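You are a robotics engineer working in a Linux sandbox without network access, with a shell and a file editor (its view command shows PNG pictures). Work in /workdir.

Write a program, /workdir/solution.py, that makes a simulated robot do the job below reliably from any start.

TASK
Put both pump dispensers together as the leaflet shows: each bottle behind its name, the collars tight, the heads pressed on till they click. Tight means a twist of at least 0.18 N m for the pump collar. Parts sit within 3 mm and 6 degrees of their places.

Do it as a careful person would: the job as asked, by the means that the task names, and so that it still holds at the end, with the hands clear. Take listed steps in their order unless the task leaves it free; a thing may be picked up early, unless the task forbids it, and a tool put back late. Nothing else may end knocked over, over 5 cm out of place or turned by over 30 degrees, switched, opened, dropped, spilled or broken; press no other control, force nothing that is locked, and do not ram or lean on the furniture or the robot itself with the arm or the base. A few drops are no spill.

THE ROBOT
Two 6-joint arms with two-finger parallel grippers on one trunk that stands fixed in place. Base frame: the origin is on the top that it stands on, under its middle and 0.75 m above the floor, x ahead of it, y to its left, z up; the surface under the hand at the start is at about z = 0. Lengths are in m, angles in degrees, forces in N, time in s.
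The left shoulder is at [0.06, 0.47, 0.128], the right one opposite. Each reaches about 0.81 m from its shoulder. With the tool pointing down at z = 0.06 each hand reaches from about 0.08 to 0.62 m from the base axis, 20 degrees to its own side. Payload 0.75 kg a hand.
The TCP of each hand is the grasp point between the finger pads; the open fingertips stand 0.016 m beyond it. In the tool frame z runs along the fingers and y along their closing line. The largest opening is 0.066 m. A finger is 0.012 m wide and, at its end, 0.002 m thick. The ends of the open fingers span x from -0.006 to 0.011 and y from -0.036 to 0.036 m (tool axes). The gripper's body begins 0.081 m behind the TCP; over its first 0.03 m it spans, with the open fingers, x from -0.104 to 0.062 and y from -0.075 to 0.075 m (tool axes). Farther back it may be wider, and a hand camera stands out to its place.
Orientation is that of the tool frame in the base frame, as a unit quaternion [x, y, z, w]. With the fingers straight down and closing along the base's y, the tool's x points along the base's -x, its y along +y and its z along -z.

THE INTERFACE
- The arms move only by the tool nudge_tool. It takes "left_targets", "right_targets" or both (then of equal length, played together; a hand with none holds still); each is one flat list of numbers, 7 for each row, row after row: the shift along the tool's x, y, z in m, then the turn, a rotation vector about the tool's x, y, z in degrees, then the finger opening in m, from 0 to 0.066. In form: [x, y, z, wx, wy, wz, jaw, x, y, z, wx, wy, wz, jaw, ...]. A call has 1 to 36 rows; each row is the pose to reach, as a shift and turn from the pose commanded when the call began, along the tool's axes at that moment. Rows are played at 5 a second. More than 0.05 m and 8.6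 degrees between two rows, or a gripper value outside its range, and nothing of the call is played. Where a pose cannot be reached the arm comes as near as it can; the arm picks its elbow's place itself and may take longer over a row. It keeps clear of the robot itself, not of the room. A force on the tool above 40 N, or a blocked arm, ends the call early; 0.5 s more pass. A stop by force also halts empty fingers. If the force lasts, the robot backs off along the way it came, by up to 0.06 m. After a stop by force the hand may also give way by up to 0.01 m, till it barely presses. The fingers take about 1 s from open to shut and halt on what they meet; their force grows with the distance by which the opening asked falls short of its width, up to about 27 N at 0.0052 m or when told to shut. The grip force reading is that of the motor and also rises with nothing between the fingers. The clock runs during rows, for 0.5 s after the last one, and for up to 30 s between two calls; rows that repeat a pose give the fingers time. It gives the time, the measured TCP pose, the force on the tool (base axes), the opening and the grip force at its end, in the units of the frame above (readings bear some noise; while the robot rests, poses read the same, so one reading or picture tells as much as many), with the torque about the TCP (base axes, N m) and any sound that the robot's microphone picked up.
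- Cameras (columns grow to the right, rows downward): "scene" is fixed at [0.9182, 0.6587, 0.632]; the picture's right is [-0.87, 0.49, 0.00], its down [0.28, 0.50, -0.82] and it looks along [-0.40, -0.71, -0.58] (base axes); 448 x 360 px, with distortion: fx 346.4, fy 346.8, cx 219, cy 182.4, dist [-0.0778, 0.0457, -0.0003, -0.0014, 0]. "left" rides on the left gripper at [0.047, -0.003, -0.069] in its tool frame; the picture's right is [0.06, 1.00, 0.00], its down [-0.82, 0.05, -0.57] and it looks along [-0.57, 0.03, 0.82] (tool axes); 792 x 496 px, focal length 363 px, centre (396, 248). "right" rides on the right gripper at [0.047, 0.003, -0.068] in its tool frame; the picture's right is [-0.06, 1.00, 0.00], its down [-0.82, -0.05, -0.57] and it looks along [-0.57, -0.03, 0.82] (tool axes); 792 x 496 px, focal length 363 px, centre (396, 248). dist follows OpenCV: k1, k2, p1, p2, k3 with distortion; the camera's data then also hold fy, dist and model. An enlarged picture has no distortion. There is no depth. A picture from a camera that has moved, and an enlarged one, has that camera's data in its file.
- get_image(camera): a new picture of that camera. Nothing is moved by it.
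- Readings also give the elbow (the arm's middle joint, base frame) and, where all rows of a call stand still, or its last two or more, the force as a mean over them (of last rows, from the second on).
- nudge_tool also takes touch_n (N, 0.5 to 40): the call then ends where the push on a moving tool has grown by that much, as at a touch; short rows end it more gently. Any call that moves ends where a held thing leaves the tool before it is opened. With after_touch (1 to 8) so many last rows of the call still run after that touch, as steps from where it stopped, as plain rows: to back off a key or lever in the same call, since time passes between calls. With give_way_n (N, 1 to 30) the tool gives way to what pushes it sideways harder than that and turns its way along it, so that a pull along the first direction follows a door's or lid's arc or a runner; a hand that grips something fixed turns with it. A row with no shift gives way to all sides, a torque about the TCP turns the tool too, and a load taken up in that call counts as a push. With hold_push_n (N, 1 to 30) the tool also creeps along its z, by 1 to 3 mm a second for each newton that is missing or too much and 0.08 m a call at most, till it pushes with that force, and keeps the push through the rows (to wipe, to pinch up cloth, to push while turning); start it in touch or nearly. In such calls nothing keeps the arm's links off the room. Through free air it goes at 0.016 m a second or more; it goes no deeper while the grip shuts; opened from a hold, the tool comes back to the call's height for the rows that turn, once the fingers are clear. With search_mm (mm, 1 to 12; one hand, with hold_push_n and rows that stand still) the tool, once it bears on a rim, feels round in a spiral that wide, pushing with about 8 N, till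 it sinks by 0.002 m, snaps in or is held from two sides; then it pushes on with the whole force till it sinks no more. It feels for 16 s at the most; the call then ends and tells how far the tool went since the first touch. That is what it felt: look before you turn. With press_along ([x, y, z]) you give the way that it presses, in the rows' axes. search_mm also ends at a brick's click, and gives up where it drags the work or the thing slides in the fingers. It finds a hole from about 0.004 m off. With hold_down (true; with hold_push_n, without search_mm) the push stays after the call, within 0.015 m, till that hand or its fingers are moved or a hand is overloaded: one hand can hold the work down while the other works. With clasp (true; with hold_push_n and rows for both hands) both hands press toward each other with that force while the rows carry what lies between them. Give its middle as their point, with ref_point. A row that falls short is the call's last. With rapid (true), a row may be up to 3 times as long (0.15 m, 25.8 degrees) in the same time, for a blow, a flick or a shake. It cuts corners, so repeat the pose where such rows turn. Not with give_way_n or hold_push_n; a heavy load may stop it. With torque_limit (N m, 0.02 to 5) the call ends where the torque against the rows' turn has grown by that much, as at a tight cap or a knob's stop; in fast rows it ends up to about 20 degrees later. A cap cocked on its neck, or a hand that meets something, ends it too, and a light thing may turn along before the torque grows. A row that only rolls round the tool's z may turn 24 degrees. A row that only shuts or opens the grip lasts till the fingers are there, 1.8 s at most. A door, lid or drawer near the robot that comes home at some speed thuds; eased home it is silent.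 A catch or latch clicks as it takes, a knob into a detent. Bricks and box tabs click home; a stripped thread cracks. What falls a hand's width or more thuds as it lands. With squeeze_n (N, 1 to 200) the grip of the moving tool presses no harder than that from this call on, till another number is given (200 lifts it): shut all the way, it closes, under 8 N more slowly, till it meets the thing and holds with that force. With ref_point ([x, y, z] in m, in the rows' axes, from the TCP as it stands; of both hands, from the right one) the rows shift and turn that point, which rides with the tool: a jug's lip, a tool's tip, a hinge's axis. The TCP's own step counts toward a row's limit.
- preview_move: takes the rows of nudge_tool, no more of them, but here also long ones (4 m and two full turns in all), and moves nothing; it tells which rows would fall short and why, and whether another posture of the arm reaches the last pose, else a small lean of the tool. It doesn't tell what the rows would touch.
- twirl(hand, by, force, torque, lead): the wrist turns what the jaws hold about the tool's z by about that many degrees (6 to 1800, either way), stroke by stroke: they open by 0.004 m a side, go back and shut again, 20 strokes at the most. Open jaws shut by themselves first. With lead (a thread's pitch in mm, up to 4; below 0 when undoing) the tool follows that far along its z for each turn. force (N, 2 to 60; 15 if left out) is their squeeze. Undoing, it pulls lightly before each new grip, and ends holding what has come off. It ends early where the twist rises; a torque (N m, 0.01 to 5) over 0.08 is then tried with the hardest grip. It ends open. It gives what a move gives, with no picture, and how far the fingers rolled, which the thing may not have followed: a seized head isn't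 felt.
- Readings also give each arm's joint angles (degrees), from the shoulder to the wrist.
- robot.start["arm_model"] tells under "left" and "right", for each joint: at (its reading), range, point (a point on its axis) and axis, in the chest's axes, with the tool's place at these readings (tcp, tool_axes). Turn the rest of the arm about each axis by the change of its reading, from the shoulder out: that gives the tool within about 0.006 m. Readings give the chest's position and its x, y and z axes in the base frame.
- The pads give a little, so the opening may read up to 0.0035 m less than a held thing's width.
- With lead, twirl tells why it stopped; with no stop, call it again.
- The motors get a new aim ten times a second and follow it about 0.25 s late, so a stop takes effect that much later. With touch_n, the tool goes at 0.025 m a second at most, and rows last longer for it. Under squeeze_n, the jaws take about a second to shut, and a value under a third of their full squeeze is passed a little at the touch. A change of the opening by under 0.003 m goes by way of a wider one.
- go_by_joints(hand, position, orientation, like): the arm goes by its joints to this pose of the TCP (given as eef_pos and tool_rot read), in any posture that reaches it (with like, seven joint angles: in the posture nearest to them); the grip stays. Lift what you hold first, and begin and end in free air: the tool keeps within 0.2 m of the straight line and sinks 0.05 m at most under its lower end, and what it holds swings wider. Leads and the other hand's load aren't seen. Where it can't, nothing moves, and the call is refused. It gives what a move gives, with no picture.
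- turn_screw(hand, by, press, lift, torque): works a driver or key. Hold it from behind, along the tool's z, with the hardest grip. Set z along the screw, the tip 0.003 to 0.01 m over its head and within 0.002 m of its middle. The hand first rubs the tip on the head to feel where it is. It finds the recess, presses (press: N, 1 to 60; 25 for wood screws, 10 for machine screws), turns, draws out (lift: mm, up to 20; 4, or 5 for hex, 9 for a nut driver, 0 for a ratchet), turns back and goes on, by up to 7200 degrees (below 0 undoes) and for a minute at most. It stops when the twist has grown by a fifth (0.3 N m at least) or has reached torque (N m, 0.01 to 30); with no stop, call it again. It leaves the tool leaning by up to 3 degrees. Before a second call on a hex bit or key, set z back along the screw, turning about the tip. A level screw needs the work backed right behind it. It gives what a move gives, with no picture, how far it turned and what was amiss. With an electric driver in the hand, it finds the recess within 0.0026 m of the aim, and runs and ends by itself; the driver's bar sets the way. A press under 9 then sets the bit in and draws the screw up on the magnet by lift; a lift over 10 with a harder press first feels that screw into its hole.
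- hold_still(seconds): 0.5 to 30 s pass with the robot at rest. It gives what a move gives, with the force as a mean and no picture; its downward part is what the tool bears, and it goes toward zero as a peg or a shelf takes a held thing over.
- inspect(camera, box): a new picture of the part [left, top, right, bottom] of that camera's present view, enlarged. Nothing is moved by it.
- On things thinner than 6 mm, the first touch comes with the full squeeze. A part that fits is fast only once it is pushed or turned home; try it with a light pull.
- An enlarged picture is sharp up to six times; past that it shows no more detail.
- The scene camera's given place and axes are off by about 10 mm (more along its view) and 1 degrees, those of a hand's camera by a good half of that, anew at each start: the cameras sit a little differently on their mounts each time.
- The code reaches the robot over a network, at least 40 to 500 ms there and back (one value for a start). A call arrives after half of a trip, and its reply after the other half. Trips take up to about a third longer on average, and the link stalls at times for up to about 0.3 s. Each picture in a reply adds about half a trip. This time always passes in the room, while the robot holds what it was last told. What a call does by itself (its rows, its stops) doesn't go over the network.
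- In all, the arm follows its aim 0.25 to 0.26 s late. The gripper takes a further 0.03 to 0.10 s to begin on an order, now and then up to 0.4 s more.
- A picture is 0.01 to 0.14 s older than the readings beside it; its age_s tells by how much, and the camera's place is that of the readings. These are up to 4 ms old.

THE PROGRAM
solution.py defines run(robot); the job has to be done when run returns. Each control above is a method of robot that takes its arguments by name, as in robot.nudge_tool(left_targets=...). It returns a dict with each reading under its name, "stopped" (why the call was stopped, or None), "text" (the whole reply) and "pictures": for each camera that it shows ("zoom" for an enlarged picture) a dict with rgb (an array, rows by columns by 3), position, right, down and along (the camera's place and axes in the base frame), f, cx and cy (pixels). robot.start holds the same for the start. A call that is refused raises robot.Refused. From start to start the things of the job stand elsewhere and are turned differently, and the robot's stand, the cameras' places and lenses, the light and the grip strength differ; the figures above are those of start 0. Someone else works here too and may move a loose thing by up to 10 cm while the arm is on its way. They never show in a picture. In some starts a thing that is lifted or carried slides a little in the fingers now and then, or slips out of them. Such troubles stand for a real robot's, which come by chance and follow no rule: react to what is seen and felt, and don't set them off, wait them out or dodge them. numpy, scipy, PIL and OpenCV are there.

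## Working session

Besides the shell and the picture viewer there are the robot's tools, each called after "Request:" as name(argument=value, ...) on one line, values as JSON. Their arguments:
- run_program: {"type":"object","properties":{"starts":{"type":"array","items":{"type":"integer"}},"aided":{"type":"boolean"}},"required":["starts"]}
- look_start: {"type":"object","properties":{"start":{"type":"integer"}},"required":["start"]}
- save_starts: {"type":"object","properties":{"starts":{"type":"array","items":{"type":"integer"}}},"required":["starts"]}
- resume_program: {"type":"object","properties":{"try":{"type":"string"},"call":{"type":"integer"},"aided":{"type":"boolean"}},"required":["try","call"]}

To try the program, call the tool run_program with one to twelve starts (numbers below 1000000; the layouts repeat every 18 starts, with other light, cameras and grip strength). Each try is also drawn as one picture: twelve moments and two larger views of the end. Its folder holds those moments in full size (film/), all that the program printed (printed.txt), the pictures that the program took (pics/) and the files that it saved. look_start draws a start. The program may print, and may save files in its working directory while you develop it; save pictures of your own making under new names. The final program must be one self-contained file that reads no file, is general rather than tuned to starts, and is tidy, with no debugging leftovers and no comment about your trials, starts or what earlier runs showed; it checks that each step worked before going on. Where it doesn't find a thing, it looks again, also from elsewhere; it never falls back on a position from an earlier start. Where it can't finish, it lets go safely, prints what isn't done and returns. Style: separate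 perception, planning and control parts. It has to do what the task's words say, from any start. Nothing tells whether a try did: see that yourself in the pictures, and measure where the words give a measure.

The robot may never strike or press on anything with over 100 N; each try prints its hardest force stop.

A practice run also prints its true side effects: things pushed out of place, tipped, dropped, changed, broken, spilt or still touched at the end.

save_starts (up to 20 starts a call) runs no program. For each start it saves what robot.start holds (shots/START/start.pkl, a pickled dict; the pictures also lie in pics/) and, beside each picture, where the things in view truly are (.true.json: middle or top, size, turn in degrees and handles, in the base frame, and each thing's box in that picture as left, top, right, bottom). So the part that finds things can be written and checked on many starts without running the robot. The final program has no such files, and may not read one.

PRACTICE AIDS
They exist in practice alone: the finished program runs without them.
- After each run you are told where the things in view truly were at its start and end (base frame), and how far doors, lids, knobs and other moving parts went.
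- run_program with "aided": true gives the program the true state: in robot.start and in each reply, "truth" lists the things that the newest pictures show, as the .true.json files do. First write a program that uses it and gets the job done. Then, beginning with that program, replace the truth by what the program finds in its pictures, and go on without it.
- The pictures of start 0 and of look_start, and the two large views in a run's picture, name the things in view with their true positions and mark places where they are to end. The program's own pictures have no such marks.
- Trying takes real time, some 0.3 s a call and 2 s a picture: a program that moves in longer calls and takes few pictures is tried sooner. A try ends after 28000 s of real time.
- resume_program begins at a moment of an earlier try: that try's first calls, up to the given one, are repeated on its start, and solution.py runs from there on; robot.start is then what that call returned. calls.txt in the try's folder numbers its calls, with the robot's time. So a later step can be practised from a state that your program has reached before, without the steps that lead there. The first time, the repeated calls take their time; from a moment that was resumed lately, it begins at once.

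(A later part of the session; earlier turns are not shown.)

```bash
cd /workdir/dev; cat src/f_perception.py; cat src/h_arm.py
```

```text
# --------------------------------------------------------------------------
# Perception: the hand cameras, and finding things with them
# --------------------------------------------------------------------------

ARM_ERRORS = np.array([1.5, 1.2, 1.5, 3, 3, 2.5, 1, 1, 1, 0.4, 0.4, 0.4, 2])


def eye_of(picture):
    axes = np.array([picture["right"], picture["down"], picture["along"]], float).T
    return Pose(1000 * np.asarray(picture["position"]), Rotation.from_matrix(axes).as_matrix())


def likely_poses(view, shape, poses, shifts, step, keep):
    """The most promising of all these poses at all these shifts."""
    scores = np.array([scan(view, shape, pose, shifts, 1.1 * step) for pose in poses])
    return [poses[scores[:, i].argmax()].shifted(shifts[i]) for i in best_apart(shifts, scores.max(0), keep, 2.1 * step)]


def locate(view, shape, guess, span, sigmas, turns=(0,), step=None, keep=3):
    """The best match within `span` mm of a guess, at any of some turns about the vertical."""
    step = step or max(1.0, span / 14)
    shifts = grid((span, step), (span, step), (min(sigmas[2], 3 * step), 3 * step))
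    reaches = np.geomspace(np.clip(1.2 * step * view.scale_at(guess.p), 3, 9), 1.5, 6)
    starts = likely_poses(view, shape, [guess.turned(angle) for angle in turns], shifts, step, keep)
    return best_of([refine([(view, shape)], start, stiffness(sigmas), start.raised(guess.p[2] - start.p[2]), reaches)
                    for start in starts])


def tint(view, points):
    """The shares of red, green and blue where these points show."""
    colour = sample(view.smooth, view.project(points)[None])[0].mean(0) + 1
    return colour / colour.sum()


def scene_view(robot, point, span):
    """An enlarged picture of the surroundings of a point, by the scene camera."""
    whole = View(robot.start["pictures"]["scene"], eye_of(robot.start["pictures"]["scene"]))
    middle, half = whole.project(point), span * whole.scale_at(point)
    box = np.clip([middle - half, middle + half], 0, whole.size - 1)
    picture = robot.inspect(camera="scene", box=np.int32(box).ravel().tolist())["pictures"]["zoom"]
    return View(picture, eye_of(picture))


def name_contrast(view, holder):
    """The holder's turn that faces the camera, and the tint on its first pocket there less that on its second."""
    facing = 0 if (holder.inverse() @ view.eye.p)[0] > 0 else 180
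    match = locate(view, HOLDER, holder, 48, (20, 20, 12, 2, 2, 3), (-3, 0, 3), step=2)
    first, second = (tint(view, match.pose.turned(facing) @ (NAME_PLATE + (0, y, 0))) for y in (-POCKET_Y, POCKET_Y))
    return facing, (first - second) * (match.score > 0.45)


class HandCamera:
    """A hand's camera. It learns where it sits on the hand, and how far the arm's readings are off."""

    def __init__(self, robot, arm):
        self.robot, self.arm = robot, arm
        self.mount = self.told_mount = arm.pose.inverse() @ eye_of(robot.start["pictures"][arm.side])
        self.sightings = []

    def picture(self):
        picture = self.robot.get_image(camera=self.arm.side)["pictures"][self.arm.side]
        self.arm.joints = self.arm.nominal.joints(eye_of(picture) @ self.told_mount.inverse())
        return picture

    def view(self):
        view = View(self.picture(), self.arm.pose @ self.mount)
        for way in (-1, 1):
            view.mask(self.arm.pose @ np.delete(finger_corners(self.arm.gap, way), 5, 0), 3)
        return view

    def find_mount(self, shots):
        """Fits the camera's place to the fingers' edges, given (picture, gap) pairs; tells how well they match."""
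        sights = [(View(picture, self.told_mount), finger_edges(gap)) for picture, gap in shots]
        shifts = grid((11, 1), (11, 1), (24, 2)) @ self.told_mount.R.T
        scores = sum(scan(view, shape, Pose(), shifts, 1.0, most=70) for view, shape in sights)
        prior = stiffness([4, 4, 9, 0.5, 0.5, 0.5], self.told_mount.R)
        match = max((refine(sights, Pose(shifts[i]), prior, Pose(), reaches=(9, 6, 4, 3, 2, 2))
                     for i in best_apart(shifts, scores, 4, 2.5)), key=lambda match: match.score)
        self.mount = match.pose.inverse() @ self.told_mount
        return match.score

    def add_sighting(self, name, height, match):
        """Fits the arm's errors so that things seen from several places lie still and level; tells this one's pose."""
        spread = np.linalg.inv(match.info / 4 + 1e-4 * np.eye(6)) + np.diag(np.repeat([0.3, 0.07], 3) ** 2)
        self.sightings.append((name, height, self.arm.joints, self.arm.pose.inverse() @ match.pose,
                               np.linalg.cholesky(np.linalg.inv(spread)).T))
        level, places = {}, [self.arm.nominal.pose(sighting[2]).p for sighting in self.sightings]
        for key, z, joints, seen, _ in self.sightings:
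            level[key] = (self.arm.model.pose(joints) @ seen).standing(z)

        def unpack(x):
            steps = x[len(ARM_ERRORS):].reshape(-1, 3)
            return (Kinematics(self.arm.side, x[:len(ARM_ERRORS)]),
                    {key: pose.stepped((dx, dy, 0, 0, 0, angle)) for (key, pose), (dx, dy, angle) in zip(level.items(), steps)})

        def misfit(x):
            model, poses = unpack(x)
            rows = [x[:len(ARM_ERRORS)] / ARM_ERRORS]
            for (key, _, joints, seen, trust), told in zip(self.sightings, places):
                tool = model.pose(joints)
                rows += [trust @ (tool @ seen).step_from(poses[key]), (tool.p - told) / 6]
            return np.concatenate(rows)

        first = np.concatenate([self.arm.model.errors, np.zeros(3 * len(level))])
        fit = least_squares(lambda change: misfit(first + change), 0 * first, loss="soft_l1", f_scale=2, ftol=1e-3)
        self.arm.model, poses = unpack(first + fit.x)
        return poses


class Bench:
    """What one hand has seen of the things, in its own arm's reckoning."""

    def __init__(self, camera, assembly):
        self.camera, self.arm, self.assembly = camera, camera.arm, assembly
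        self.side, self.inward = self.arm.side, -SIDES[self.arm.side]
        self.tray = self.holder = self.names = None
        self.bottle_tints = []
        self.loose = {}             # the poses of the parts that wait for their turn
        self.load = None            # the kind of part that is in the fingers
        self.held = None            # its pose in the tool's frame
        self.offset = np.zeros(3)   # how far the next seat lies beside the pocket's axis

    def seat(self, kind):
        return (self.holder @ self.assembly.seat(self.side, kind)).upright().shifted(self.offset)

    def bulks(self, without=None):
        """Points on each of the things that stand about."""
        return ([self.tray @ stand_bulk(kind, self.inward) for kind in STANDS if kind is not without]
                + [pose @ kind.bulk for kind, pose in self.loose.items() if kind is not without]
                + ([self.holder @ self.assembly.bulk()] if self.holder and without is not HOLDER else []))

    def bulk(self, without=None):
        return np.vstack(self.bulks(without))

    def floor_at(self, point):
        place = (self.tray.inverse() @ point)[:2] * (1, self.inward)
        return TRAY_TOP if np.all((place > TRAY_LOW) & (place < TRAY_HIGH)) else 0.0

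    def see_tray(self, guess, span, turns):
        """Looks for the laden tray, and learns the arm's errors by it."""
        homes = {kind: home_on_tray(kind, self.inward) for kind in KINDS}
        laden = Shape([tray_shape(self.inward)]
                      + [Placed(kind.shape, home) for kind, home in homes.items() if kind is not SPRING], 3.5)
        view = self.camera.view()
        match = locate(view, laden, guess, span, (15, 15, 10, 3, 3, 4), turns, step=min(span / 9, 4))
        if match.score > 0.4:
            body = match.pose @ column(14, 30, 60)
            if view.shows(body).all():
                self.bottle_tints.append(tint(view, body))
            self.tray = self.camera.add_sighting("tray", TRAY_TOP, match)["tray"]
            self.loose = {kind: self.tray @ home for kind, home in homes.items()}
        return match.score > 0.4

    def search_holder(self):
        """The likeliest pose of the holder anywhere between the trays, or None."""
        view, shape = self.camera.view(), self.assembly.shape()
        yaw = self.holder.yaw if self.holder else 0
        turns, least = (range(-42, 43, 6), 0.4) if self.assembly.parts() else (range(-90, 90, 6), 0.5)
        match = best_of([locate(view, shape, Pose((x, y, 0), about_z(yaw)), 60, (20, 20, 2, 1, 1, 6), turns, step=3, keep=1)
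                         for x in (410, 530, 650) for y in (-120, 0, 120)])
        pose = Pose(match.pose.p * (1, 1, 0), about_z(yaw + wrap(match.pose.yaw - yaw, 180)))
        return pose if match.score > least else None

    def see_holder(self, view, span):
        """Follows the holder within `span` mm; tells the match, or None if too little of it shows."""
        shape, guess = self.assembly.shape(), self.holder.standing(0)
        if len(view.outline(shape, guess)[0]) < 100:
            return None
        turns, least = grid((span / 3, 3))[:, 0], 0.28 if self.assembly.parts() else 0.5
        match = locate(view, shape, guess, span, (span / 2, span / 2, 1.5, 0.5, 0.5, 2), turns, keep=3 if span > 5 else 1)
        if match.score < 1.2 * least:
            match = best_of([match, locate(view, shape, guess, max(span, 10), (10, 10, 5, 2, 2, 2), turns, keep=5)])
        if match.score < least:
            raise HolderMoved("the holder has moved")
        self.holder = match.pose
        return match

    def level_by_holder(self):
        """Learns the arm's errors where the work is done, and looks for names on the holder's near side."""
        view = self.camera.view()
        match = self.see_holder(view, 24)
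        self.names = name_contrast(view, self.holder)
        if match:
            poses = self.camera.add_sighting(len(self.camera.sightings), 0, match)
            self.holder = list(poses.values())[-1]

    def see_part(self, kind, span, angle):
        """Follows a loose part within `span` mm and an angle; tells whether it is there."""
        view = self.camera.view()
        view.covers = [Placed(tray_shape(self.inward), self.tray), Placed(self.assembly.shape(), self.holder)]
        view.covers += [Placed(other.shape, pose) for other, pose in self.loose.items() if other is not kind]
        turns = range(0, 360, 20) if kind is SPRING else grid((angle, 4))[:, 0] if kind.period else (0,)
        match = locate(view, kind.shape, self.loose[kind], span, (6, 6, 1.2, 1, 1, 8 if len(turns) > 1 else 2), turns)
        there = match.score > 0.35 and np.linalg.norm(match.pose.p - self.loose[kind].p) < 1.3 * span + 2
        if there:
            self.loose[kind] = match.pose
        return there

    def search_part(self, kind):
        """Looks for a part far around the place where it was last known; tells whether it found it."""
        view = self.camera.view()
        for points in self.bulks(kind):
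            view.mask(points, 1)
        turns = range(0, 360, 60) if kind is SPRING else range(0, kind.period or 1, 8)
        guess = self.loose[kind].standing(TRAY_TOP + kind.home[2])
        match = locate(view, kind.shape, guess, 140, (9, 9, 5, 1, 1, 8), turns, step=max(1.5, kind.width / 12), keep=8)
        if match.score > 0.35:
            pose, middle = match.pose.upright(), UP * kind.height / 2
            at_home = level_length(pose.p - (self.tray @ home_on_tray(kind, self.inward)).p) < 8
            floor = self.floor_at(pose.p) + kind.home[2] * at_home
            self.loose[kind] = Pose(view.on_plane(view.project(pose @ middle), floor + middle[2]) - middle, pose.R)
        return match.score > 0.35

    def note_grip(self, kind, pose):
        """The part is now in the middle between the fingers."""
        held = self.arm.pose.inverse() @ pose
        self.load, self.held = kind, held.shifted((0, -(held @ (UP * kind.grip))[1], 0))

    def note_release(self):
        """A part that is let go over its seat drops into it; only the head has to be pressed on first."""
        kind, pose, fitted = self.load, self.arm.pose @ self.held, self.assembly.fitted[self.side]
        self.load = self.held = None
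        if kind in fitted:
            return
        if kind is not HEAD and level_length(pose.p - self.seat(kind).p) < 6:
            fitted.append(kind)
        else:
            self.loose[kind] = pose

    def holds(self):
        return self.load is not None and abs(self.arm.gap + 1 - self.load.width) < 4

    def see_held(self):
        """Finds how the part now sits in the fingers; gives the view, with the part as a cover."""
        kind, view, tool = self.load, self.camera.view(), self.arm.pose
        if not self.holds():
            raise Trouble(f"the {kind.name} is not in the fingers")
        guess, pinch = tool @ self.held, tool @ PINCH

        def drawn(start):
            prior = stiffness((1.2, 0.4, 1.2, 1, 3, 3), tool.R, pinch - start.p)
            return refine([(view, kind.shape)], start, prior, reaches=(7, 5, 3.5, 2.5, 2, 1.5))

        most_tip, most_slide = (0, 4) if kind is BALL else (24, 9)
        tipped = [(guess @ Pose(R=about_z(spin))).swung(tip * tool.R[:, 1], pinch)
                  for tip, spin in grid((most_tip, 6), (18 * bool(kind.period), 6))]
        slides = grid((most_slide, 1), (0, 1), (most_slide, 1)) @ tool.R.T
        slid = best_of([drawn(start) for start in likely_poses(view, kind.shape, tipped, slides, 1, 2)])
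        match = drawn(guess)
        match = slid if slid.score > 1.15 * match.score else match
        self.held = tool.inverse() @ match.pose
        return view.covered_by(Placed(kind.shape, match.pose))

    def see_seat(self, span):
        """Finds the held part, the holder, and the top of the part that the held one goes into or over."""
        view = self.see_held()
        self.see_holder(view, span)
        if self.load in GUIDES:
            self.see_axis(view, GUIDES[self.load])
        if self.load is HEAD and self.rise(HEAD, self.arm.pose @ self.held) > HEAD.entry - 1:
            self.see_stem(view)

    def rest_of(self, kind):
        return Placed(self.assembly.shape(without=(self.side, kind)), self.holder)

    def see_axis(self, view, guide):
        match, top = self.match_fitted(view, guide, (2, 2, 0.5, 1, 1, 1)), UP * guide.height
        if match.count > 40 and match.score > 0.39:
            self.offset = (match.pose @ top - self.holder @ self.assembly.seat(self.side, guide) @ top) * (1, 1, 0)

    def see_stem(self, view):
        """Moves the seat from the axis to the tip of the piston, which may lean."""
        seat, top = self.seat(PISTON), UP * PISTON.height
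        match = refine([(view.covered_by(self.rest_of(PISTON)), PISTON.shape)], seat,
                       stiffness((0.4, 0.4, 0.4, 2, 2, 1), pivot=UP * 5), reaches=(8, 6, 4, 3, 2, 1.5))
        self.offset = self.offset + (match.pose @ top - seat @ top) * (1, 1, 0)

    def match_fitted(self, view, kind, sigmas):
        """Matches a part near its seat, as far as the rest of the assembly lets it show."""
        view, seat = view.covered_by(self.rest_of(kind)), self.holder @ self.assembly.seat(self.side, kind)
        foot = self.holder @ self.assembly.seat(self.side, PISTON).p
        turns = grid(*[(9 * (kind in (PISTON, HEAD)), 3)] * 2, (10 * (kind is HEAD), 10))
        starts = likely_poses(view, kind.shape, [seat.swung(rotvec, foot) for rotvec in turns],
                              grid((sigmas[0], 1), (sigmas[1], 1), (sigmas[2], 1.5)), 1, 3)
        return best_of([refine([(view, kind.shape)], start, stiffness(sigmas, pivot=UP * kind.height),
                               reaches=(6, 4, 3, 2, 1.5)) for start in [seat.shifted(self.offset)] + starts])

    def see_fitted(self, kind):
        """The pose of a part that has been let go on its seat, or None if it does not show there."""
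        view = self.camera.view()
        match = self.match_fitted(view, kind, (3, 3, 9, 2, 2, 2))
        if match.score < 0.35:
            self.see_holder(view, 20)
            match = self.match_fitted(view, kind, (3, 3, 9, 2, 2, 2))
        if kind is HEAD:
            self.see_axis(view, COLLAR)
        return match.pose if match.score > 0.3 else None

    def see_head(self):
        """How far the fitted head is shifted and turned from where it belongs on the collar."""
        view = self.camera.view()
        self.see_holder(view, 20)
        self.see_axis(view, COLLAR)
        match, seat, middle = self.match_fitted(view, HEAD, (3, 3, 3, 3, 3, 3)), self.seat(HEAD), UP * HEAD.height / 2
        if match.score < 0.35:
            raise Trouble("the head does not show on its dispenser")
        place = view.on_plane(view.project(match.pose @ middle), (seat @ middle)[2]) - match.pose.R @ middle
        return Pose(place, match.pose.R).step_from(seat)

    def rise(self, kind, pose):
        """How far a part stands over its seat."""
        return (self.holder.inverse() @ pose.p)[2] - POCKET_FLOOR - kind.seat


# --------------------------------------------------------------------------
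# Control: moving a soft arm with friction in its joints
# --------------------------------------------------------------------------

ROW_SHIFT, ROW_TURN, ROWS_PER_CALL = 48.0, 8.3, 36
JOINT_STIFFNESS = np.radians([43, 265, 227, 78, 37, 10.4])


class Arm:
    """One arm: where it is, where it has been told to be, and the rows that move it."""

    def __init__(self, robot, side):
        self.robot, self.side = robot, side
        self.nominal, self.model = Kinematics(side), Kinematics(side)
        self.aim = None
        self.jaw = JAW_OPEN
        self.bias = np.zeros(6)
        self.heard = ""
        self.read(robot.start)

    @property
    def pose(self):
        return self.model.pose(self.joints)

    def read(self, reply):
        mirror = -SIDES[self.side]
        joints = np.delete(reply[f"{self.side}_joint angles"], 2) * [mirror, 1, 1, mirror, 1, mirror]
        told = Pose(1000 * np.asarray(reply[f"{self.side}_eef_pos"]),
                    Rotation.from_quat(reply[f"{self.side}_tool_rot"]).as_matrix())
        trust = 1 / np.repeat([0.1, 0.05], 3)
        slopes = self.nominal.jacobian(joints) * trust[:, None]
        self.joints = joints + np.linalg.solve(slopes.T @ slopes + np.eye(6) / 0.03 ** 2,
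                                               slopes.T @ (trust * told.step_from(self.nominal.pose(joints))))
        self.gap = 1000 * reply[f"{self.side}_finger_gap"]
        self.heard += " ".join(line for line in reply.get("text", "").splitlines() if line.startswith("heard"))
        self.force = np.asarray(reply[f"{self.side}_ft_force"], float)
        self.torque = np.asarray(reply[f"{self.side}_wrist_torque"], float)

    def lag(self, joints, ways=0):
        """How far each joint stays off its command: its sag under gravity, and friction against the way it moves."""
        tool, points, axes = self.nominal.chain(joints)
        load = sum(mass * np.cross(place - points, -UP) * (np.arange(6) < carriers)[:, None]
                   for mass, place, carriers in ((1.45, points[2], 2), (0.4, points[3], 3), (0.22, tool.p, 6)))
        sag = (load * axes).sum(1) * 0.00981 / JOINT_STIFFNESS
        return self.bias + sag - ways * (np.array([0.28, 0.4, 0.3, 0.09, 0.08, 0.22]) + 0.27 * np.abs(sag))

    def take_command(self):
        """Gives the arm a known command, from which all later rows are reckoned."""
        self.bias = np.zeros(6)
        self.aim = np.clip(self.joints - self.lag(self.joints), JOINT_LOW - 5, JOINT_HIGH)
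        command = self.nominal.pose(self.aim)
        self.read(self.robot.go_by_joints(hand=self.side, position=(command.p / 1000).tolist(),
                                          orientation=Rotation.from_matrix(command.R).as_quat().tolist()))

    def rows_between(self, start, end):
        step = self.nominal.pose(end).step_from(self.nominal.pose(start))
        if np.linalg.norm(step[:3]) < ROW_SHIFT and np.linalg.norm(step[3:]) < ROW_TURN:
            return [end]
        return self.rows_between(start, (start + end) / 2) + self.rows_between((start + end) / 2, end)

    def play(self, aims, rest=0, **options):
        """Plays joint commands, each in as many rows as it needs, and then `rest` rows that stand still."""
        track = [self.aim]
        for aim in np.clip(aims, JOINT_LOW - 5, JOINT_HIGH + 1.5):
            track += self.rows_between(track[-1], aim)
        track = track[1:] + track[-1:] * rest
        while track:
            back, rows = self.nominal.pose(self.aim).inverse(), []
            for aim in track[:ROWS_PER_CALL]:
                step = back @ self.nominal.pose(aim)
                if np.linalg.norm(rotvec_of(step.R)) > 170:
                    break
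                rows.append([*step.p / 1000, *rotvec_of(step.R), np.clip(self.jaw / 1000, 0, 0.066)])
            reply = self.robot.nudge_tool(**{f"{self.side}_targets": np.ravel(rows).tolist()}, **options)
            self.read(reply)
            self.aim, track = track[len(rows) - 1], track[len(rows):]
            if "commanded pose is now" in reply["text"]:
                self.take_command()
            if reply["stopped"]:
                raise Stopped(f"a move was stopped ({reply['stopped']})")

    def strain(self, joints, force):
        """How far the joints must be commanded beyond their places for the fingertips to press with a force."""
        return np.degrees(np.dot(force, self.model.jacobian(joints, PINCH)[:3])) / 1000 / JOINT_STIFFNESS

    def aims_through(self, poses, speed, force):
        """Joint commands that draw the tool along straight lines through the poses, at `speed` mm a row."""
        path, start = [self.joints], self.pose
        for pose in poses:
            step = pose.step_from(start)
            count = max(np.linalg.norm(step[:3]) / speed, np.linalg.norm(step[3:]) / 7)
            path += [self.model.joints(start.stepped(step * share)) for share in np.linspace(0, 1, int(count) + 2)[1:]]
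            start = pose
        aims, ways = [], np.zeros(6)
        for before, joints in zip(path, path[1:]):
            ways = np.clip(ways + (joints - before) / 0.08, -1, 1)
            aims.append(joints - self.lag(joints, ways) + self.strain(joints, force))
        return aims

    def go(self, *poses, speed=38.0, jaw=None, rest=1, force=(0, 0, 0), **options):
        if self.model.margin(poses[-1]) < -8:
            raise Trouble(f"the {self.side} arm does not reach that far")
        self.jaw = self.jaw if jaw is None else jaw
        self.play(self.aims_through(poses, speed, force), rest, **options)

    def set_jaw(self, jaw, **options):
        """Opens or shuts the fingers, with the arm slack where it stands."""
        self.jaw = jaw
        self.play([self.joints - self.lag(self.joints)], rest=2 if jaw else 5, **options)

    def miss(self, goal, point=PINCH):
        """The shift of a point of the tool, and the turn, that are left to the goal."""
        return (goal @ Pose(point)).step_from(self.pose @ Pose(point))

    def drag(self, goal):
        """Takes the tool to a goal against the friction of what it holds."""
        self.go(goal, speed=10, force=5 * unit(self.miss(goal)[:3] * (1, 1, 0)))
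        for _ in range(4):
            miss = self.miss(goal)
            if np.hypot(*miss[:2]) < 5 and abs(miss[5]) < 2.5:
                return
            aim = self.aim + np.clip(self.model.joints(goal) - self.joints, -1.5, 1.5)
            self.play(np.linspace(self.aim, aim, 3)[1:], rest=1)

    def settle(self, goal, point=PINCH, across=0.7, height=1.2, angle=1.2, tries=12):
        """Brings a point of the tool exactly to its goal, moving as few joints as the tolerances allow."""
        trust = 1 / np.array([0.55 * across, 0.55 * across, height, angle, angle, angle])
        urge = np.zeros(6)
        for attempt in range(tries + 1):
            miss = self.miss(goal, point)
            worst = max(level_length(miss) / across, abs(miss[2]) / height, np.linalg.norm(miss[3:]) / (1.3 * angle))
            there = worst < 1 + 0.1 * max(attempt - 5, 0)
            if there or attempt == tries:
                return there
            slopes = self.model.jacobian(self.joints, point) * trust[:, None]
            for used in ([3], [4], [1], [3, 4], [1, 4], [1, 3], [3, 4, 5], [1, 3, 4, 5], [0, 3, 4, 5], [0, 1, 3, 4, 5],
                         [1, 2, 3, 4, 5], [0, 1, 2, 3, 4, 5]):
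                change = np.zeros(6)
                change[used] = np.linalg.lstsq(slopes[:, used], miss * trust, rcond=None)[0]
                if np.linalg.norm(miss * trust - slopes @ change) < 0.95:
                    break
            change /= max(1, np.abs(change).max() / 5)
            before, ways = self.joints, np.sign(change) * (np.abs(change) > 0.04)
            urge *= urge * ways > 0
            self.play([before + change - self.lag(before + change, ways) + urge], rest=1)
            moved = self.joints - before
            self.bias += 0.3 * (np.abs(moved) > 0.15) * (self.joints - self.aim - self.lag(self.joints, np.sign(moved)))
            stuck = moved * ways < 0.4 * np.abs(change)
            urge = np.where(stuck, np.clip(urge + 0.1 * ways + 0.3 * change, -0.8, 0.8), 0)
```

```bash
cd /workdir/dev; cat src/a_geometry.py | sed -n 1,126p; cat z_spy.py; cat mk.sh; cat fin.py; cat hd.py; cat pl.py
```

```text
import copy
import itertools
from dataclasses import dataclass

import cv2
import numpy as np
from scipy.optimize import least_squares
from scipy.spatial import ConvexHull
from scipy.spatial.transform import Rotation


class Trouble(Exception):
    """A step did not work out."""


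class Stopped(Trouble):
    """The robot ended a move early."""


class HolderMoved(Trouble):
    """The holder is not where it was."""


# --------------------------------------------------------------------------
# Geometry
# --------------------------------------------------------------------------

UP = np.array([0.0, 0.0, 1.0])


def unit(v):
    v = np.asarray(v, float)
    return v / np.maximum(np.linalg.norm(v, axis=-1, keepdims=True), 1e-12)


def wrap(angle, period=360.0):
    return (angle + period / 2) % period - period / 2


def turn(rotvec):
    return cv2.Rodrigues(np.radians(np.asarray(rotvec, float)))[0]


def rotvec_of(matrix):
    return Rotation.from_matrix(matrix).as_rotvec(degrees=True)


def about_y(angle):
    return turn([0, angle, 0])


def about_z(angle):
    return turn([0, 0, angle])


def bearing(v):
    return float(np.degrees(np.arctan2(v[1], v[0])))


def level_length(v):
    return np.hypot(v[..., 0], v[..., 1])


def swing(a, b):
    """The shortest rotation that takes direction a to direction b."""
    axis = np.cross(unit(a), unit(b))
    return turn(unit(axis) * np.degrees(np.arctan2(np.linalg.norm(axis), unit(a) @ unit(b))))


def grid(*spans):
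    """All combinations of symmetric ranges, each given as (half width, step)."""
    axes = [np.arange(-round(half / step), round(half / step) + 1) * step for half, step in spans]
    return np.stack(np.meshgrid(*axes, indexing="ij"), -1).reshape(-1, len(spans)).astype(float)


class Pose:
    """A rigid transform; `@` applies it to another pose or to points."""

    def __init__(self, p=(0, 0, 0), R=None):
        self.p = np.array(p, float)
        self.R = np.eye(3) if R is None else np.array(R, float)

    def __matmul__(self, other):
        if isinstance(other, Pose):
            return Pose(self.R @ other.p + self.p, self.R @ other.R)
        return np.asarray(other, float) @ self.R.T + self.p

    def inverse(self):
        return Pose(-self.R.T @ self.p, self.R.T)

    def shifted(self, shift):
        return Pose(self.p + shift, self.R)

    def raised(self, height):
        return self.shifted(UP * height)

    def turned(self, angle):
        return Pose(self.p, about_z(angle) @ self.R)

    def swung(self, rotvec, pivot):
        """Turned by a rotation vector about a point."""
        return Pose(pivot, turn(rotvec)) @ self.shifted(-pivot)

    def stepped(self, step):
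        """Shifted by step[:3] and turned about its own origin by the rotation vector step[3:]."""
        return Pose(self.p + step[:3], turn(step[3:]) @ self.R)

    def step_from(self, other):
        return np.concatenate([self.p - other.p, rotvec_of(self.R @ other.R.T)])

    def upright(self):
        return Pose(self.p, swing(self.R[:, 2], UP) @ self.R)

    def standing(self, height):
        """Upright, with its origin at that height."""
        return Pose((*self.p[:2], height), about_z(self.yaw))

    @property
    def yaw(self):
        return bearing(self.upright().R[:, 0])

    @property
    def lean(self):
        return float(np.degrees(np.arccos(np.clip(self.R[2, 2], -1, 1))))



def save(view,items,name):
    cv2.imwrite('v%04d_%s.jpg'%(REC.n-1,name),draw(view,items),[cv2.IMWRITE_JPEG_QUALITY,90])
def C(kind,pose): return '[%.1f %.1f z%.1f y%.1f l%.1f]'%(*(pose@(UP*kind.height/2))[:2],pose.p[2],pose.yaw,pose.lean)
KOF={id(k.shape):k for k in KINDS}
import sys
def _m(m,view,shape,who):
    k=KOF.get(id(shape)); name=k.name if k else 'tray' if who=='see_tray' else 'holder'
    save(view,[(shape,m.pose)],who+'_'+name)
    return '%s %s %s sc %.2f n %d %s'%(who,name,C(k,m.pose) if k else P(m.pose),m.score,m.count,truth(name,m.pose.p))
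def _loc(m,view,shape,*a,**k):
    who=sys._getframe(2).f_code.co_name
    return None if who in('<listcomp>','search_holder') else _m(m,view,shape,who)
spy(None,'locate',_loc)
spy(Bench,'match_fitted',lambda m,s,view,kind,sig:_m(m,view,kind.shape,'guide' if sig[2]<1 else 'done'))
def _held(view,s):
    c,view.covers=view.covers,[]; p=s.arm.pose@s.held; m=refine([(view,s.load.shape)],p,1e6*np.eye(6),reaches=(1.5,)); t=_m(m,view,s.load.shape,'held'); view.covers=c
    return t+' at %s gap %.1f'%(s.held@(UP*s.load.grip),s.arm.gap)
spy(Bench,'see_held',_held)
spy(Bench,'search_holder',lambda p,s:P(p)+truth('holder',p.p) if p else 'none')
spy(HandCamera,'find_mount',lambda r,s,_:'%.2f %s'%(r,s.mount.p-s.told_mount.p))
spy(None,'name_contrast',lambda r,*a:str((r[0],r[1]*100)))
spy(Assembly,'assign',lambda r,s,*a:str(a))
spy(None,'plan_slide',lambda r,m,a,h,g,b:'%s %s tilt %d w %d share %.1f from %s to %s'%(r[0],r[1].tool@PINCH,180-r[1].tool.lean,r[1].width,r[2],P(h),P(g)))
spy(None,'plan_grip',lambda r,m,k,p,*a:'%s %s tilt %.0f swerve %.0f'%(m.side,k.name,180-Pose(R=r).lean,wrap(bearing(r[:,1])-90-m.heading_to(p.p))))
spy(None,'plan_stroke',lambda r,*a:'%d tilt %.0f'%(len(r),180-Pose(R=r[0]).lean))
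_settle=Arm.settle
def settle(s,g,point=PINCH,**k):
    n=REC.n; r=_settle(s,g,point,**k); log('settle',sys._getframe(1).f_code.co_name,REC.n-n,'' if r else 'FAILED',s.miss(g,point)); return r
Arm.settle=settle
def state(s,tag):
    REC.get_image(camera='scene'); p=s.pose.p
    log('   ',tag,*[k+truth(k,p)[4:] for k in('collar','piston','head','bottle','holder')])
spy(Arm,'drag',lambda r,s,g:str(s.miss(g)))
spy(Hand,'lower',lambda r,s,t,h:'%s %s %s'%(h,r,s.arm.miss(s.holding_at(t,h),s.bench.held.p)))
_go=Arm.go
def go(s,*poses,**k):
    try: _go(s,*poses,**k)
    finally:
        if 'force' in k and 'torque_limit' not in k: log('   push',k['force'],'miss',s.miss(poses[-1]),'lag6 %.2f'%(s.joints-s.aim)[5],'F',s.force,'T',s.torque,'gap %.1f'%s.gap)
Arm.go=go
def _init(s,*a): Exception.__init__(s,*a); log('TROUBLE',*a)
Trouble.__init__=_init
def zoom(point,name,span=110):
    cv2.imwrite('z%04d_%s.jpg'%(REC.n,name),np.uint8(scene_view(REC,point,span).rgb[...,::-1]))
spy(Job,'straighten_heads',lambda r,s:zoom(s.holder.p+UP*90,'end') or 'END '+str(s.undone()))
def tr(b): p=b.seat(HEAD).p; return ' '.join(k[0]+truth(k,p)[4:] for k in('collar','spring','piston','head'))
spy(Bench,'see_head',lambda r,s:'%s %s %s'%(s.side,r,tr(s)))
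def heads(s,tag):
    if HEAD in s.fitted and 'truth' in REC.start: REC.get_image(camera='scene'); return tag+' | '.join(tr(h.bench) for h in JOBS[-1].hands.values())
spy(Hand,'grip_holder',lambda r,s,h:heads(s,''))
keep_snaps(globals())
#!/bin/bash
cd /workdir/dev; cat src/*.py wrap.py snap.py "$@" > ../solution.py; python3 -c "import ast;ast.parse(open('../solution.py').read())"
# final true state of runs: fin.py 017
import sys,glob,pickle,numpy as np
def recs(d):
    f=open(d+'/rec.pkl','rb')
    while True:
        try: yield pickle.load(f)
        except EOFError: return
if __name__=='__main__':
  for d in sorted(glob.glob(f'/workdir/runs/{sys.argv[1]}*')):
    T=[r for r in recs(d) if r[4].get('truth')][-1][4]['truth']
    if len(sys.argv)>2: print([t for t in T if 'head' in t['name'] or 'piston' in t['name']][:2]); sys.argv.pop()
    h=[t for t in T if 'holder' in t['name']][0]; out=d.split('/')[-1]
    for b in [t for t in T if 'bottle' in t['name']]:
        out+=' | '+b['name'][:4]
        for k in('collar','piston','head'):
            c=[t for t in T if k in t['name'] and np.hypot(*np.subtract(t['centre'],b['centre'])[:2])<.04]
            if c: t=c[0]; out+=' %s(%.1f %.1f z%.1f l%.0f%s)'%(k[0],*np.subtract(t['centre'],b['centre'])[:2]*1000,t['centre'][2]*1000,t['tilt'],' y%d'%(t['yaw']-h['yaw']) if k=='head' else '')
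    print(out)
import sys,glob,re,numpy as np
for d in sorted(glob.glob(f'/workdir/runs/{sys.argv[1]}_*')):
    o={'right':'','left':''}; pr=[]
    for l in open(d+'/log.txt'):
        m=re.search(r'see_head (\w+) \[(.*?)\] c(\S.*?|) s(\S.*?|) p(\S.*?|) h',l)
        if m:
            v=np.array(m[2].split(),float); L=lambda t:(re.findall(r'l(\d+)\)',t) or '-')[0]
            o[m[1]]+=' %.1f:s%sp%s'%(np.hypot(*v[3:5])*np.sign(v[4]),L(m[4]),L(m[5]))
        m=re.search(r'settle prop_spring (\d+).*\[(.*)\]',l)
        if m: pr.append('n%s %.1f %.1f'%(m[1],*np.array(m[2].split(),float)[:2]))
    for s,p in zip(o,pr+['']*2): print(d.split('start')[1],s[0],p,'|',o[s])
import sys; pat=sys.argv[1]; sys.argv=['x']
from fin import recs
import glob,numpy as np,collections
np.set_printoptions(precision=2,suppress=True,linewidth=200)
S=collections.defaultdict(list)
for d in sorted(glob.glob(f'/workdir/runs/{pat}_*')):
    A=collections.defaultdict(set); G={}
    for n,tag,name,kw,r in recs(d):
        for s in('left','right'):
            if s+'_targets' in kw:
                g=r[s+'_finger_gap']*1000
                if kw[s+'_targets'][-1]==0: G.setdefault(s,[]).append((n,g))
                elif s in G:
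                    x=np.array(G.pop(s))
                    if np.ptp(x[:,1])>.55 and len(x)>6 and x[:,1].max()<45 and not 38.8<x[-1,1]<40 and x[0,1]>8: print(d[-11:],s[0],int(x[0,0]),x[:,1][np.r_[True,np.abs(np.diff(x[:,1]))>.15]])
        T=r.get('truth') or []
        for b in [t for t in T if 'bottle' in t['name'] and .0635<t['centre'][2]<.065]:
            h=[t for t in T if 'holder' in t['name']]
            if not h: continue
            a=np.radians(h[0]['yaw']-90); R=np.array([[np.cos(a),np.sin(a)],[-np.sin(a),np.cos(a)]])
            near={t['name'].split()[1]:t for t in T if np.hypot(*np.subtract(t['centre'],b['centre'])[:2])<.025}
            o=lambda k:tuple((R@np.subtract(near[k]['centre'],b['centre'])[:2]*1000).round(1))
            for k,z in(('seal',.115),('barrel',.076),('collar',.119)):
                if k in near and abs(near[k]['centre'][2]-z)<.0006: A[k,b['name'][:4]].add(o(k))
            if 'head' in near and 'piston' in near and near['head']['centre'][2]<.165: 
                l=near['piston']['tilt']; A['ph',l//2*2,o('head')[0]>15].add(o('piston')+o('head'))
    for k,v in A.items(): S[k].append(np.mean(list(v),0))
for k in sorted(S,key=str): print(k,len(S[k]),np.mean(S[k],0),np.std(S[k],0))
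```

```bash
cd /workdir/dev; python3 pl.py 022 | tail -32; python3 hd.py 022; python3 fin.py 022 x; cat wrap.py; cat snap.py
```

```text
022_start54 l 193 [31.1 30. ]
022_start58 l 184 [30.4 30.2 25.4]
022_start60 l 194 [30.3 30.  26.6]
022_start64 l 192 [30.8 29.8]
('barrel', 'hand') 11 [0.32 0.11] [0.53 0.46]
('barrel', 'soap') 12 [-0.05  0.07] [0.54 0.45]
('collar', 'hand') 11 [-0.03 -0.08] [0.23 0.26]
('collar', 'soap') 11 [-0.16  0.03] [0.25 0.32]
('ph', 0, np.False_) 6 [-0.63  0.11 14.68  0.1 ] [0.46 0.64 0.4  0.62]
('ph', 0, np.True_) 8 [ 0.38 -0.1  15.9  -0.27] [0.67 0.61 0.37 0.74]
('ph', 2, np.False_) 10 [-0.71 -0.23 14.24  0.05] [0.57 0.47 0.46 0.92]
('ph', 2, np.True_) 9 [ 0.55  0.19 16.26  0.59] [0.4  0.72 0.59 1.14]
('ph', 4, np.False_) 6 [-0.44 -0.48 13.7  -0.05] [0.23 0.62 0.36 1.03]
('ph', 4, np.True_) 4 [ 0.71  0.14 17.8   0.95] [0.62 0.74 1.04 1.86]
('ph', 6, np.True_) 5 [ 1.2   0.39 18.78  1.64] [0.32 0.85 0.71 1.78]
('ph', 8, np.True_) 4 [ 1.34 -0.32 19.62 -0.48] [0.31 1.14 0.85 3.07]
('seal', 'hand') 12 [0.34 0.  ] [0.47 0.35]
('seal', 'soap') 12 [-0.08 -0.04] [0.37 0.36]
54 r n4 -2.8 -0.3 |  0.4:s2p2
54 l n4 -1.4 0.7 |  -2.3:s2p3
55 r n4 -0.3 -0.1 |  7.0:s-p8 0.3:s-p1
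55 l n3 0.4 -0.1 |  -0.5:s-p0 -0.5:s-p0
56 r n1 0.4 -0.1 |  7.4:s-p7 6.9:s-p7 6.4:s-p7 6.5:s-p8 5.9:s-p7 7.1:s-p8 6.9:s-p7 6.7:s-p9 6.2:s-p7 5.6:s-p7 7.7:s-p9 7.7:s-p7
56 l n4 -0.5 0.6 |  -3.8:s-p3 -2.2:s-p3 -2.3:s-p3 -2.1:s-p3 -2.1:s-p3 -2.4:s-p3 -2.3:s-p3 -2.5:s-p3 -2.6:s-p3 -2.6:s-p3 -2.6:s-p3 -2.7:s-p3
57 r n4 0.4 0.6 |  1.9:s-p3 1.9:s-p3 2.0:s-p3
57 l n4 0.1 0.6 |  -5.2:s-p4 1.6:s-p3 2.0:s-p3
58 r  | 
58 l  | 
59 r n4 0.6 0.5 |  6.9:s-p7 5.9:s-p7 5.4:s-p7 4.9:s-p7 6.0:s-p7 5.9:s-p7 5.9:s-p7 6.1:s-p7 5.2:s-p6 6.1:s-p7 6.5:s-p7 5.5:s-p8
59 l n2 0.4 0.1 |  -4.4:s-p3 -3.0:s-p3 -3.0:s-p3 -3.0:s-p3 -3.2:s-p3 -2.7:s-p3 -2.6:s-p3 -2.7:s-p3 -2.7:s-p3 -2.7:s-p3 -2.8:s-p3 -2.6:s-p3
60 r n2 0.2 -0.1 |  -3.5:s-p4 -2.6:s-p4
60 l n1 -0.1 -0.4 |  4.4:s-p8 0.7:s-p3
61 r n2 0.0 0.3 |  -2.0:s-p3
61 l n4 2.1 -0.3 |  -1.0:s-p3
62 r n1 0.4 0.2 |  2.6:s-p3
62 l n4 0.1 -0.4 |  0.2:s-p1
63 r n2 0.2 0.2 |  -3.1:s3p3 -1.7:s3p3 -1.8:s3p3
63 l n1 0.2 0.1 |  6.2:s3p8 6.3:s3p8 2.5:s3p4
64 r n3 -0.2 0.1 |  3.5:s-p4 3.5:s-p4 5.0:s-p5 4.8:s-p5 5.5:s-p5 4.0:s-p5 4.5:s-p5 3.7:s-p6
64 l n1 0.1 -0.1 |  1.4:s-p2 1.5:s-p2 1.6:s-p2 1.6:s-p2 1.7:s-p2 1.7:s-p2 1.8:s-p2 1.8:s-p2
65 r n4 -0.4 0.9 |  5.7:s3p6 5.5:s3p5 5.3:s3p6 6.5:s3p5 6.3:s3p5 4.9:s3p5 5.2:s3p5 6.2:s3p6 6.6:s3p5 5.7:s3p5 5.0:s3p6 6.4:s3p6
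65 l n3 -0.4 -0.2 |  4.0:s3p4 3.3:s3p4 3.6:s3p4 4.3:s3p4 2.9:s3p4 2.9:s3p4 2.8:s3p4 2.9:s3p4 3.0:s3p4 3.1:s3p4 3.0:s3p4 3.1:s3p4
[{'name': 'pump piston', 'centre': [0.453, -0.06, 0.139], 'size': [0.015, 0.015, 0.044], 'yaw': -8.0, 'tilt': 2, 'foot_top_z': [0.116, 0.161]}, {'name': 'pump piston', 'centre': [0.453, 0.033, 0.139], 'size': [0.015, 0.015, 0.044], 'yaw': -47.0, 'tilt': 3, 'foot_top_z': [0.116, 0.161]}]
022_start54 | soap c(0.0 0.0 z119.0 l0) p(0.0 -1.0 z139.0 l2) h(15.0 -1.0 z163.0 l0 y0) | hand c(0.0 0.0 z119.0 l0) p(0.0 -1.0 z139.0 l3) h(15.0 -2.0 z163.0 l3 y0)
022_start55 | soap c(0.0 0.0 z119.0 l0) p(-1.0 0.0 z139.0 l1) h(15.0 3.0 z163.0 l0 y0) | hand c(0.0 0.0 z119.0 l0) p(1.0 0.0 z139.0 l0) h(16.0 3.0 z163.0 l0 y-1)
022_start56 | soap c(0.0 0.0 z119.0 l0) p(1.0 1.0 z139.0 l7) h(18.0 8.0 z161.0 l7 y1) | hand c(0.0 0.0 z119.0 l0) p(1.0 1.0 z139.0 l3) h(14.0 8.0 z163.0 l2 y3)
022_start57 | soap c(0.0 0.0 z119.0 l0) p(0.0 0.0 z139.0 l3) h(17.0 3.0 z162.0 l2 y0) | hand c(0.0 0.0 z119.0 l0) p(0.0 1.0 z139.0 l3) h(16.0 3.0 z163.0 l2 y-2)
022_start58 | soap | hand
022_start59 | soap c(0.0 0.0 z119.0 l0) p(1.0 2.0 z139.0 l7) h(17.0 11.0 z161.0 l7 y0) | hand c(0.0 0.0 z119.0 l0) p(0.0 0.0 z139.0 l3) h(13.0 7.0 z164.0 l3 y0)
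022_start60 | soap c(0.0 0.0 z119.0 l0) p(0.0 0.0 z139.0 l4) h(13.0 6.0 z164.0 l3 y-1) | hand c(0.0 0.0 z119.0 l0) p(1.0 0.0 z139.0 l3) h(16.0 6.0 z163.0 l1 y0)
022_start61 | soap c(0.0 0.0 z119.0 l0) p(0.0 1.0 z139.0 l3) h(15.0 1.0 z163.0 l2 y-1) | hand c(0.0 0.0 z119.0 l0) p(1.0 0.0 z139.0 l3) h(16.0 -1.0 z163.0 l1 y0)
022_start62 | soap c(0.0 0.0 z119.0 l0) p(0.0 0.0 z139.0 l3) h(15.0 1.0 z163.0 l3 y0) | hand c(0.0 0.0 z119.0 l0) p(1.0 0.0 z139.0 l1) h(16.0 0.0 z163.0 l1 y-1)
022_start63 | soap c(0.0 0.0 z119.0 l0) p(0.0 2.0 z139.0 l3) h(16.0 1.0 z163.0 l2 y0) | hand c(0.0 0.0 z119.0 l0) p(0.0 -1.0 z139.0 l4) h(17.0 -4.0 z162.0 l3 y1)
022_start64 | soap c(0.0 0.0 z119.0 l0) p(1.0 1.0 z139.0 l6) h(18.0 3.0 z162.0 l4 y1) | hand c(0.0 0.0 z119.0 l0) p(2.0 0.0 z139.0 l2) h(18.0 1.0 z162.0 l2 y3)
022_start65 | soap c(0.0 0.0 z119.0 l0) p(2.0 0.0 z139.0 l5) h(20.0 2.0 z161.0 l6 y2) | hand c(0.0 0.0 z119.0 l0) p(1.0 0.0 z139.0 l4) h(18.0 2.0 z162.0 l3 y1)

# ---- development wrapper ----
import pickle, time, traceback
np.set_printoptions(precision=2, suppress=True, linewidth=220)
_f=open('log.txt','w')
def log(*a): print('%4d %5.0f'%(REC.n,REC.clock),*a,file=_f,flush=True)
class Rec:
    def __init__(s,robot):
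        global REC; REC=s
        s.robot=robot; s.start=robot.start; s.Refused=robot.Refused; s.f=open('rec.pkl','wb'); s.n=0; s.tag=''; s.clock=0; s.truth=robot.start.get('truth',[])
        s.put('start',{},robot.start)
    def put(s,name,kw,r):
        r2={k:v for k,v in r.items() if k!='pictures'}
        r2['pictures']={k:{a:b for a,b in v.items() if a!='rgb'} for k,v in r.get('pictures',{}).items()} if name in('start','get_image','inspect') else {}
        if name not in('start','get_image','inspect'): r2.pop('truth',None)
        pickle.dump((s.n,s.tag,name,kw,r2),s.f); s.f.flush(); s.n+=1; s.clock=r.get('clock',s.clock)
        if 'clock' in r: s.last=r
        if name in('get_image','inspect'): s.truth=r.get('truth',[])
        elif name!='start':
            x=[l for l in r['text'].split('\n') if l and not l.startswith(('left_','right_','chest','clock','stops so far')) and 'joints allow' not in l]
            if x or r['stopped']: log('   >>',x,r['stopped'])
    def __getattr__(s,name):
        def f(**kw):
            r=getattr(s.robot,name)(**kw); s.put(name,kw,r); return r
        return f
main=run
def run(robot):
    robot=Rec(robot)
    try: main(robot)
    except BaseException: log(traceback.format_exc()); print(traceback.format_exc()[-150:])
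    log('cpu',time.process_time())
def draw(view,items,gamma=0.7):
    im=np.uint8(255*(view.rgb[...,::-1]/255)**gamma).copy()
    for shape,pose in items:
        _,px,n=view.outline(shape,pose)
        if len(px)==0: continue
        off,cl=view.edges_near(px,n,2)
        for (x,y),o,c in zip(px,off,cl): cv2.circle(im,(int(x*16),int(y*16)),12,(0,255,0) if c>0.3 and abs(o)<1 else (0,0,255),-1,cv2.LINE_AA,4)
    return im
def P(p): return '(%.1f %.1f %.1f y%.1f l%.1f)'%(*p.p,p.yaw,p.lean)
def truth(name,near):
    T=[t for t in REC.truth if name in t['name'] and 'board' not in t['name']]
    if not T: return '-'
    t=min(T,key=lambda t:np.hypot(*(np.array(t['centre'][:2])*1000-near[:2])))
    return 'TRUE(%d %d z%d..%d y%d l%d)'%(*np.rint(np.array(t['centre'][:2])*1000),*np.rint(np.array(t['foot_top_z'])*1000),t['yaw']-90,t['tilt'])
def spy(cls,name,fmt):
    f=getattr(cls,name) if cls else globals()[name]
    def g(*a,**k):
        t=time.process_time(); r=f(*a,**k); t=time.process_time()-t; x=fmt(r,*a,**k)
        if x: log(name,x,'%.1fs'%t if t>0.5 else '')
        return r
    setattr(cls,name,g) if cls else globals().__setitem__(name,g)

# ---- snapshots of the Job's state ----
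import pickle, io
def dump_job(job,G):
    class Pk(pickle.Pickler):
        def persistent_id(s,o):
            if isinstance(o,type) and o.__name__ in G and o.__module__==G['Pose'].__module__: return o.__name__
            if isinstance(o,G['Kind']): return o.name.upper()
            if o is job.robot: return 'ROBOT'
    b=io.BytesIO(); Pk(b).dump(job); return b.getvalue()
def load_job(data,G,robot):
    class Un(pickle.Unpickler):
        def persistent_load(s,k): return robot if k=='ROBOT' else G[k]
    return Un(io.BytesIO(data)).load()
def keep_snaps(G,path='snaps.pkl'):
    import sys
    f=open(path,'wb'); J=G.setdefault('JOBS',[]); init=G['Job'].__init__; view=G['HandCamera'].view; park=G['Hand'].park
    def put(tag,side): 
        if J: pickle.dump((G['REC'].n-1,tag,side,dump_job(J[-1],G)),f); f.flush()
    def i(s,*a): init(s,*a); J.append(s)
    def v(s): r=view(s); put('/'.join(n for n in(sys._getframe(k).f_code.co_name for k in range(1,6)) if n!='g'),s.arm.side); return r
    def p(s): park(s); put('park',s.side)
    G['Job'].__init__=i; G['HandCamera'].view=v; G['Hand'].park=p
def snaps(d):
    out=[]
    with open(f'/workdir/runs/{d}/snaps.pkl','rb') as f:
        while True:
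            try: out.append(pickle.load(f))
            except Exception: return out
```

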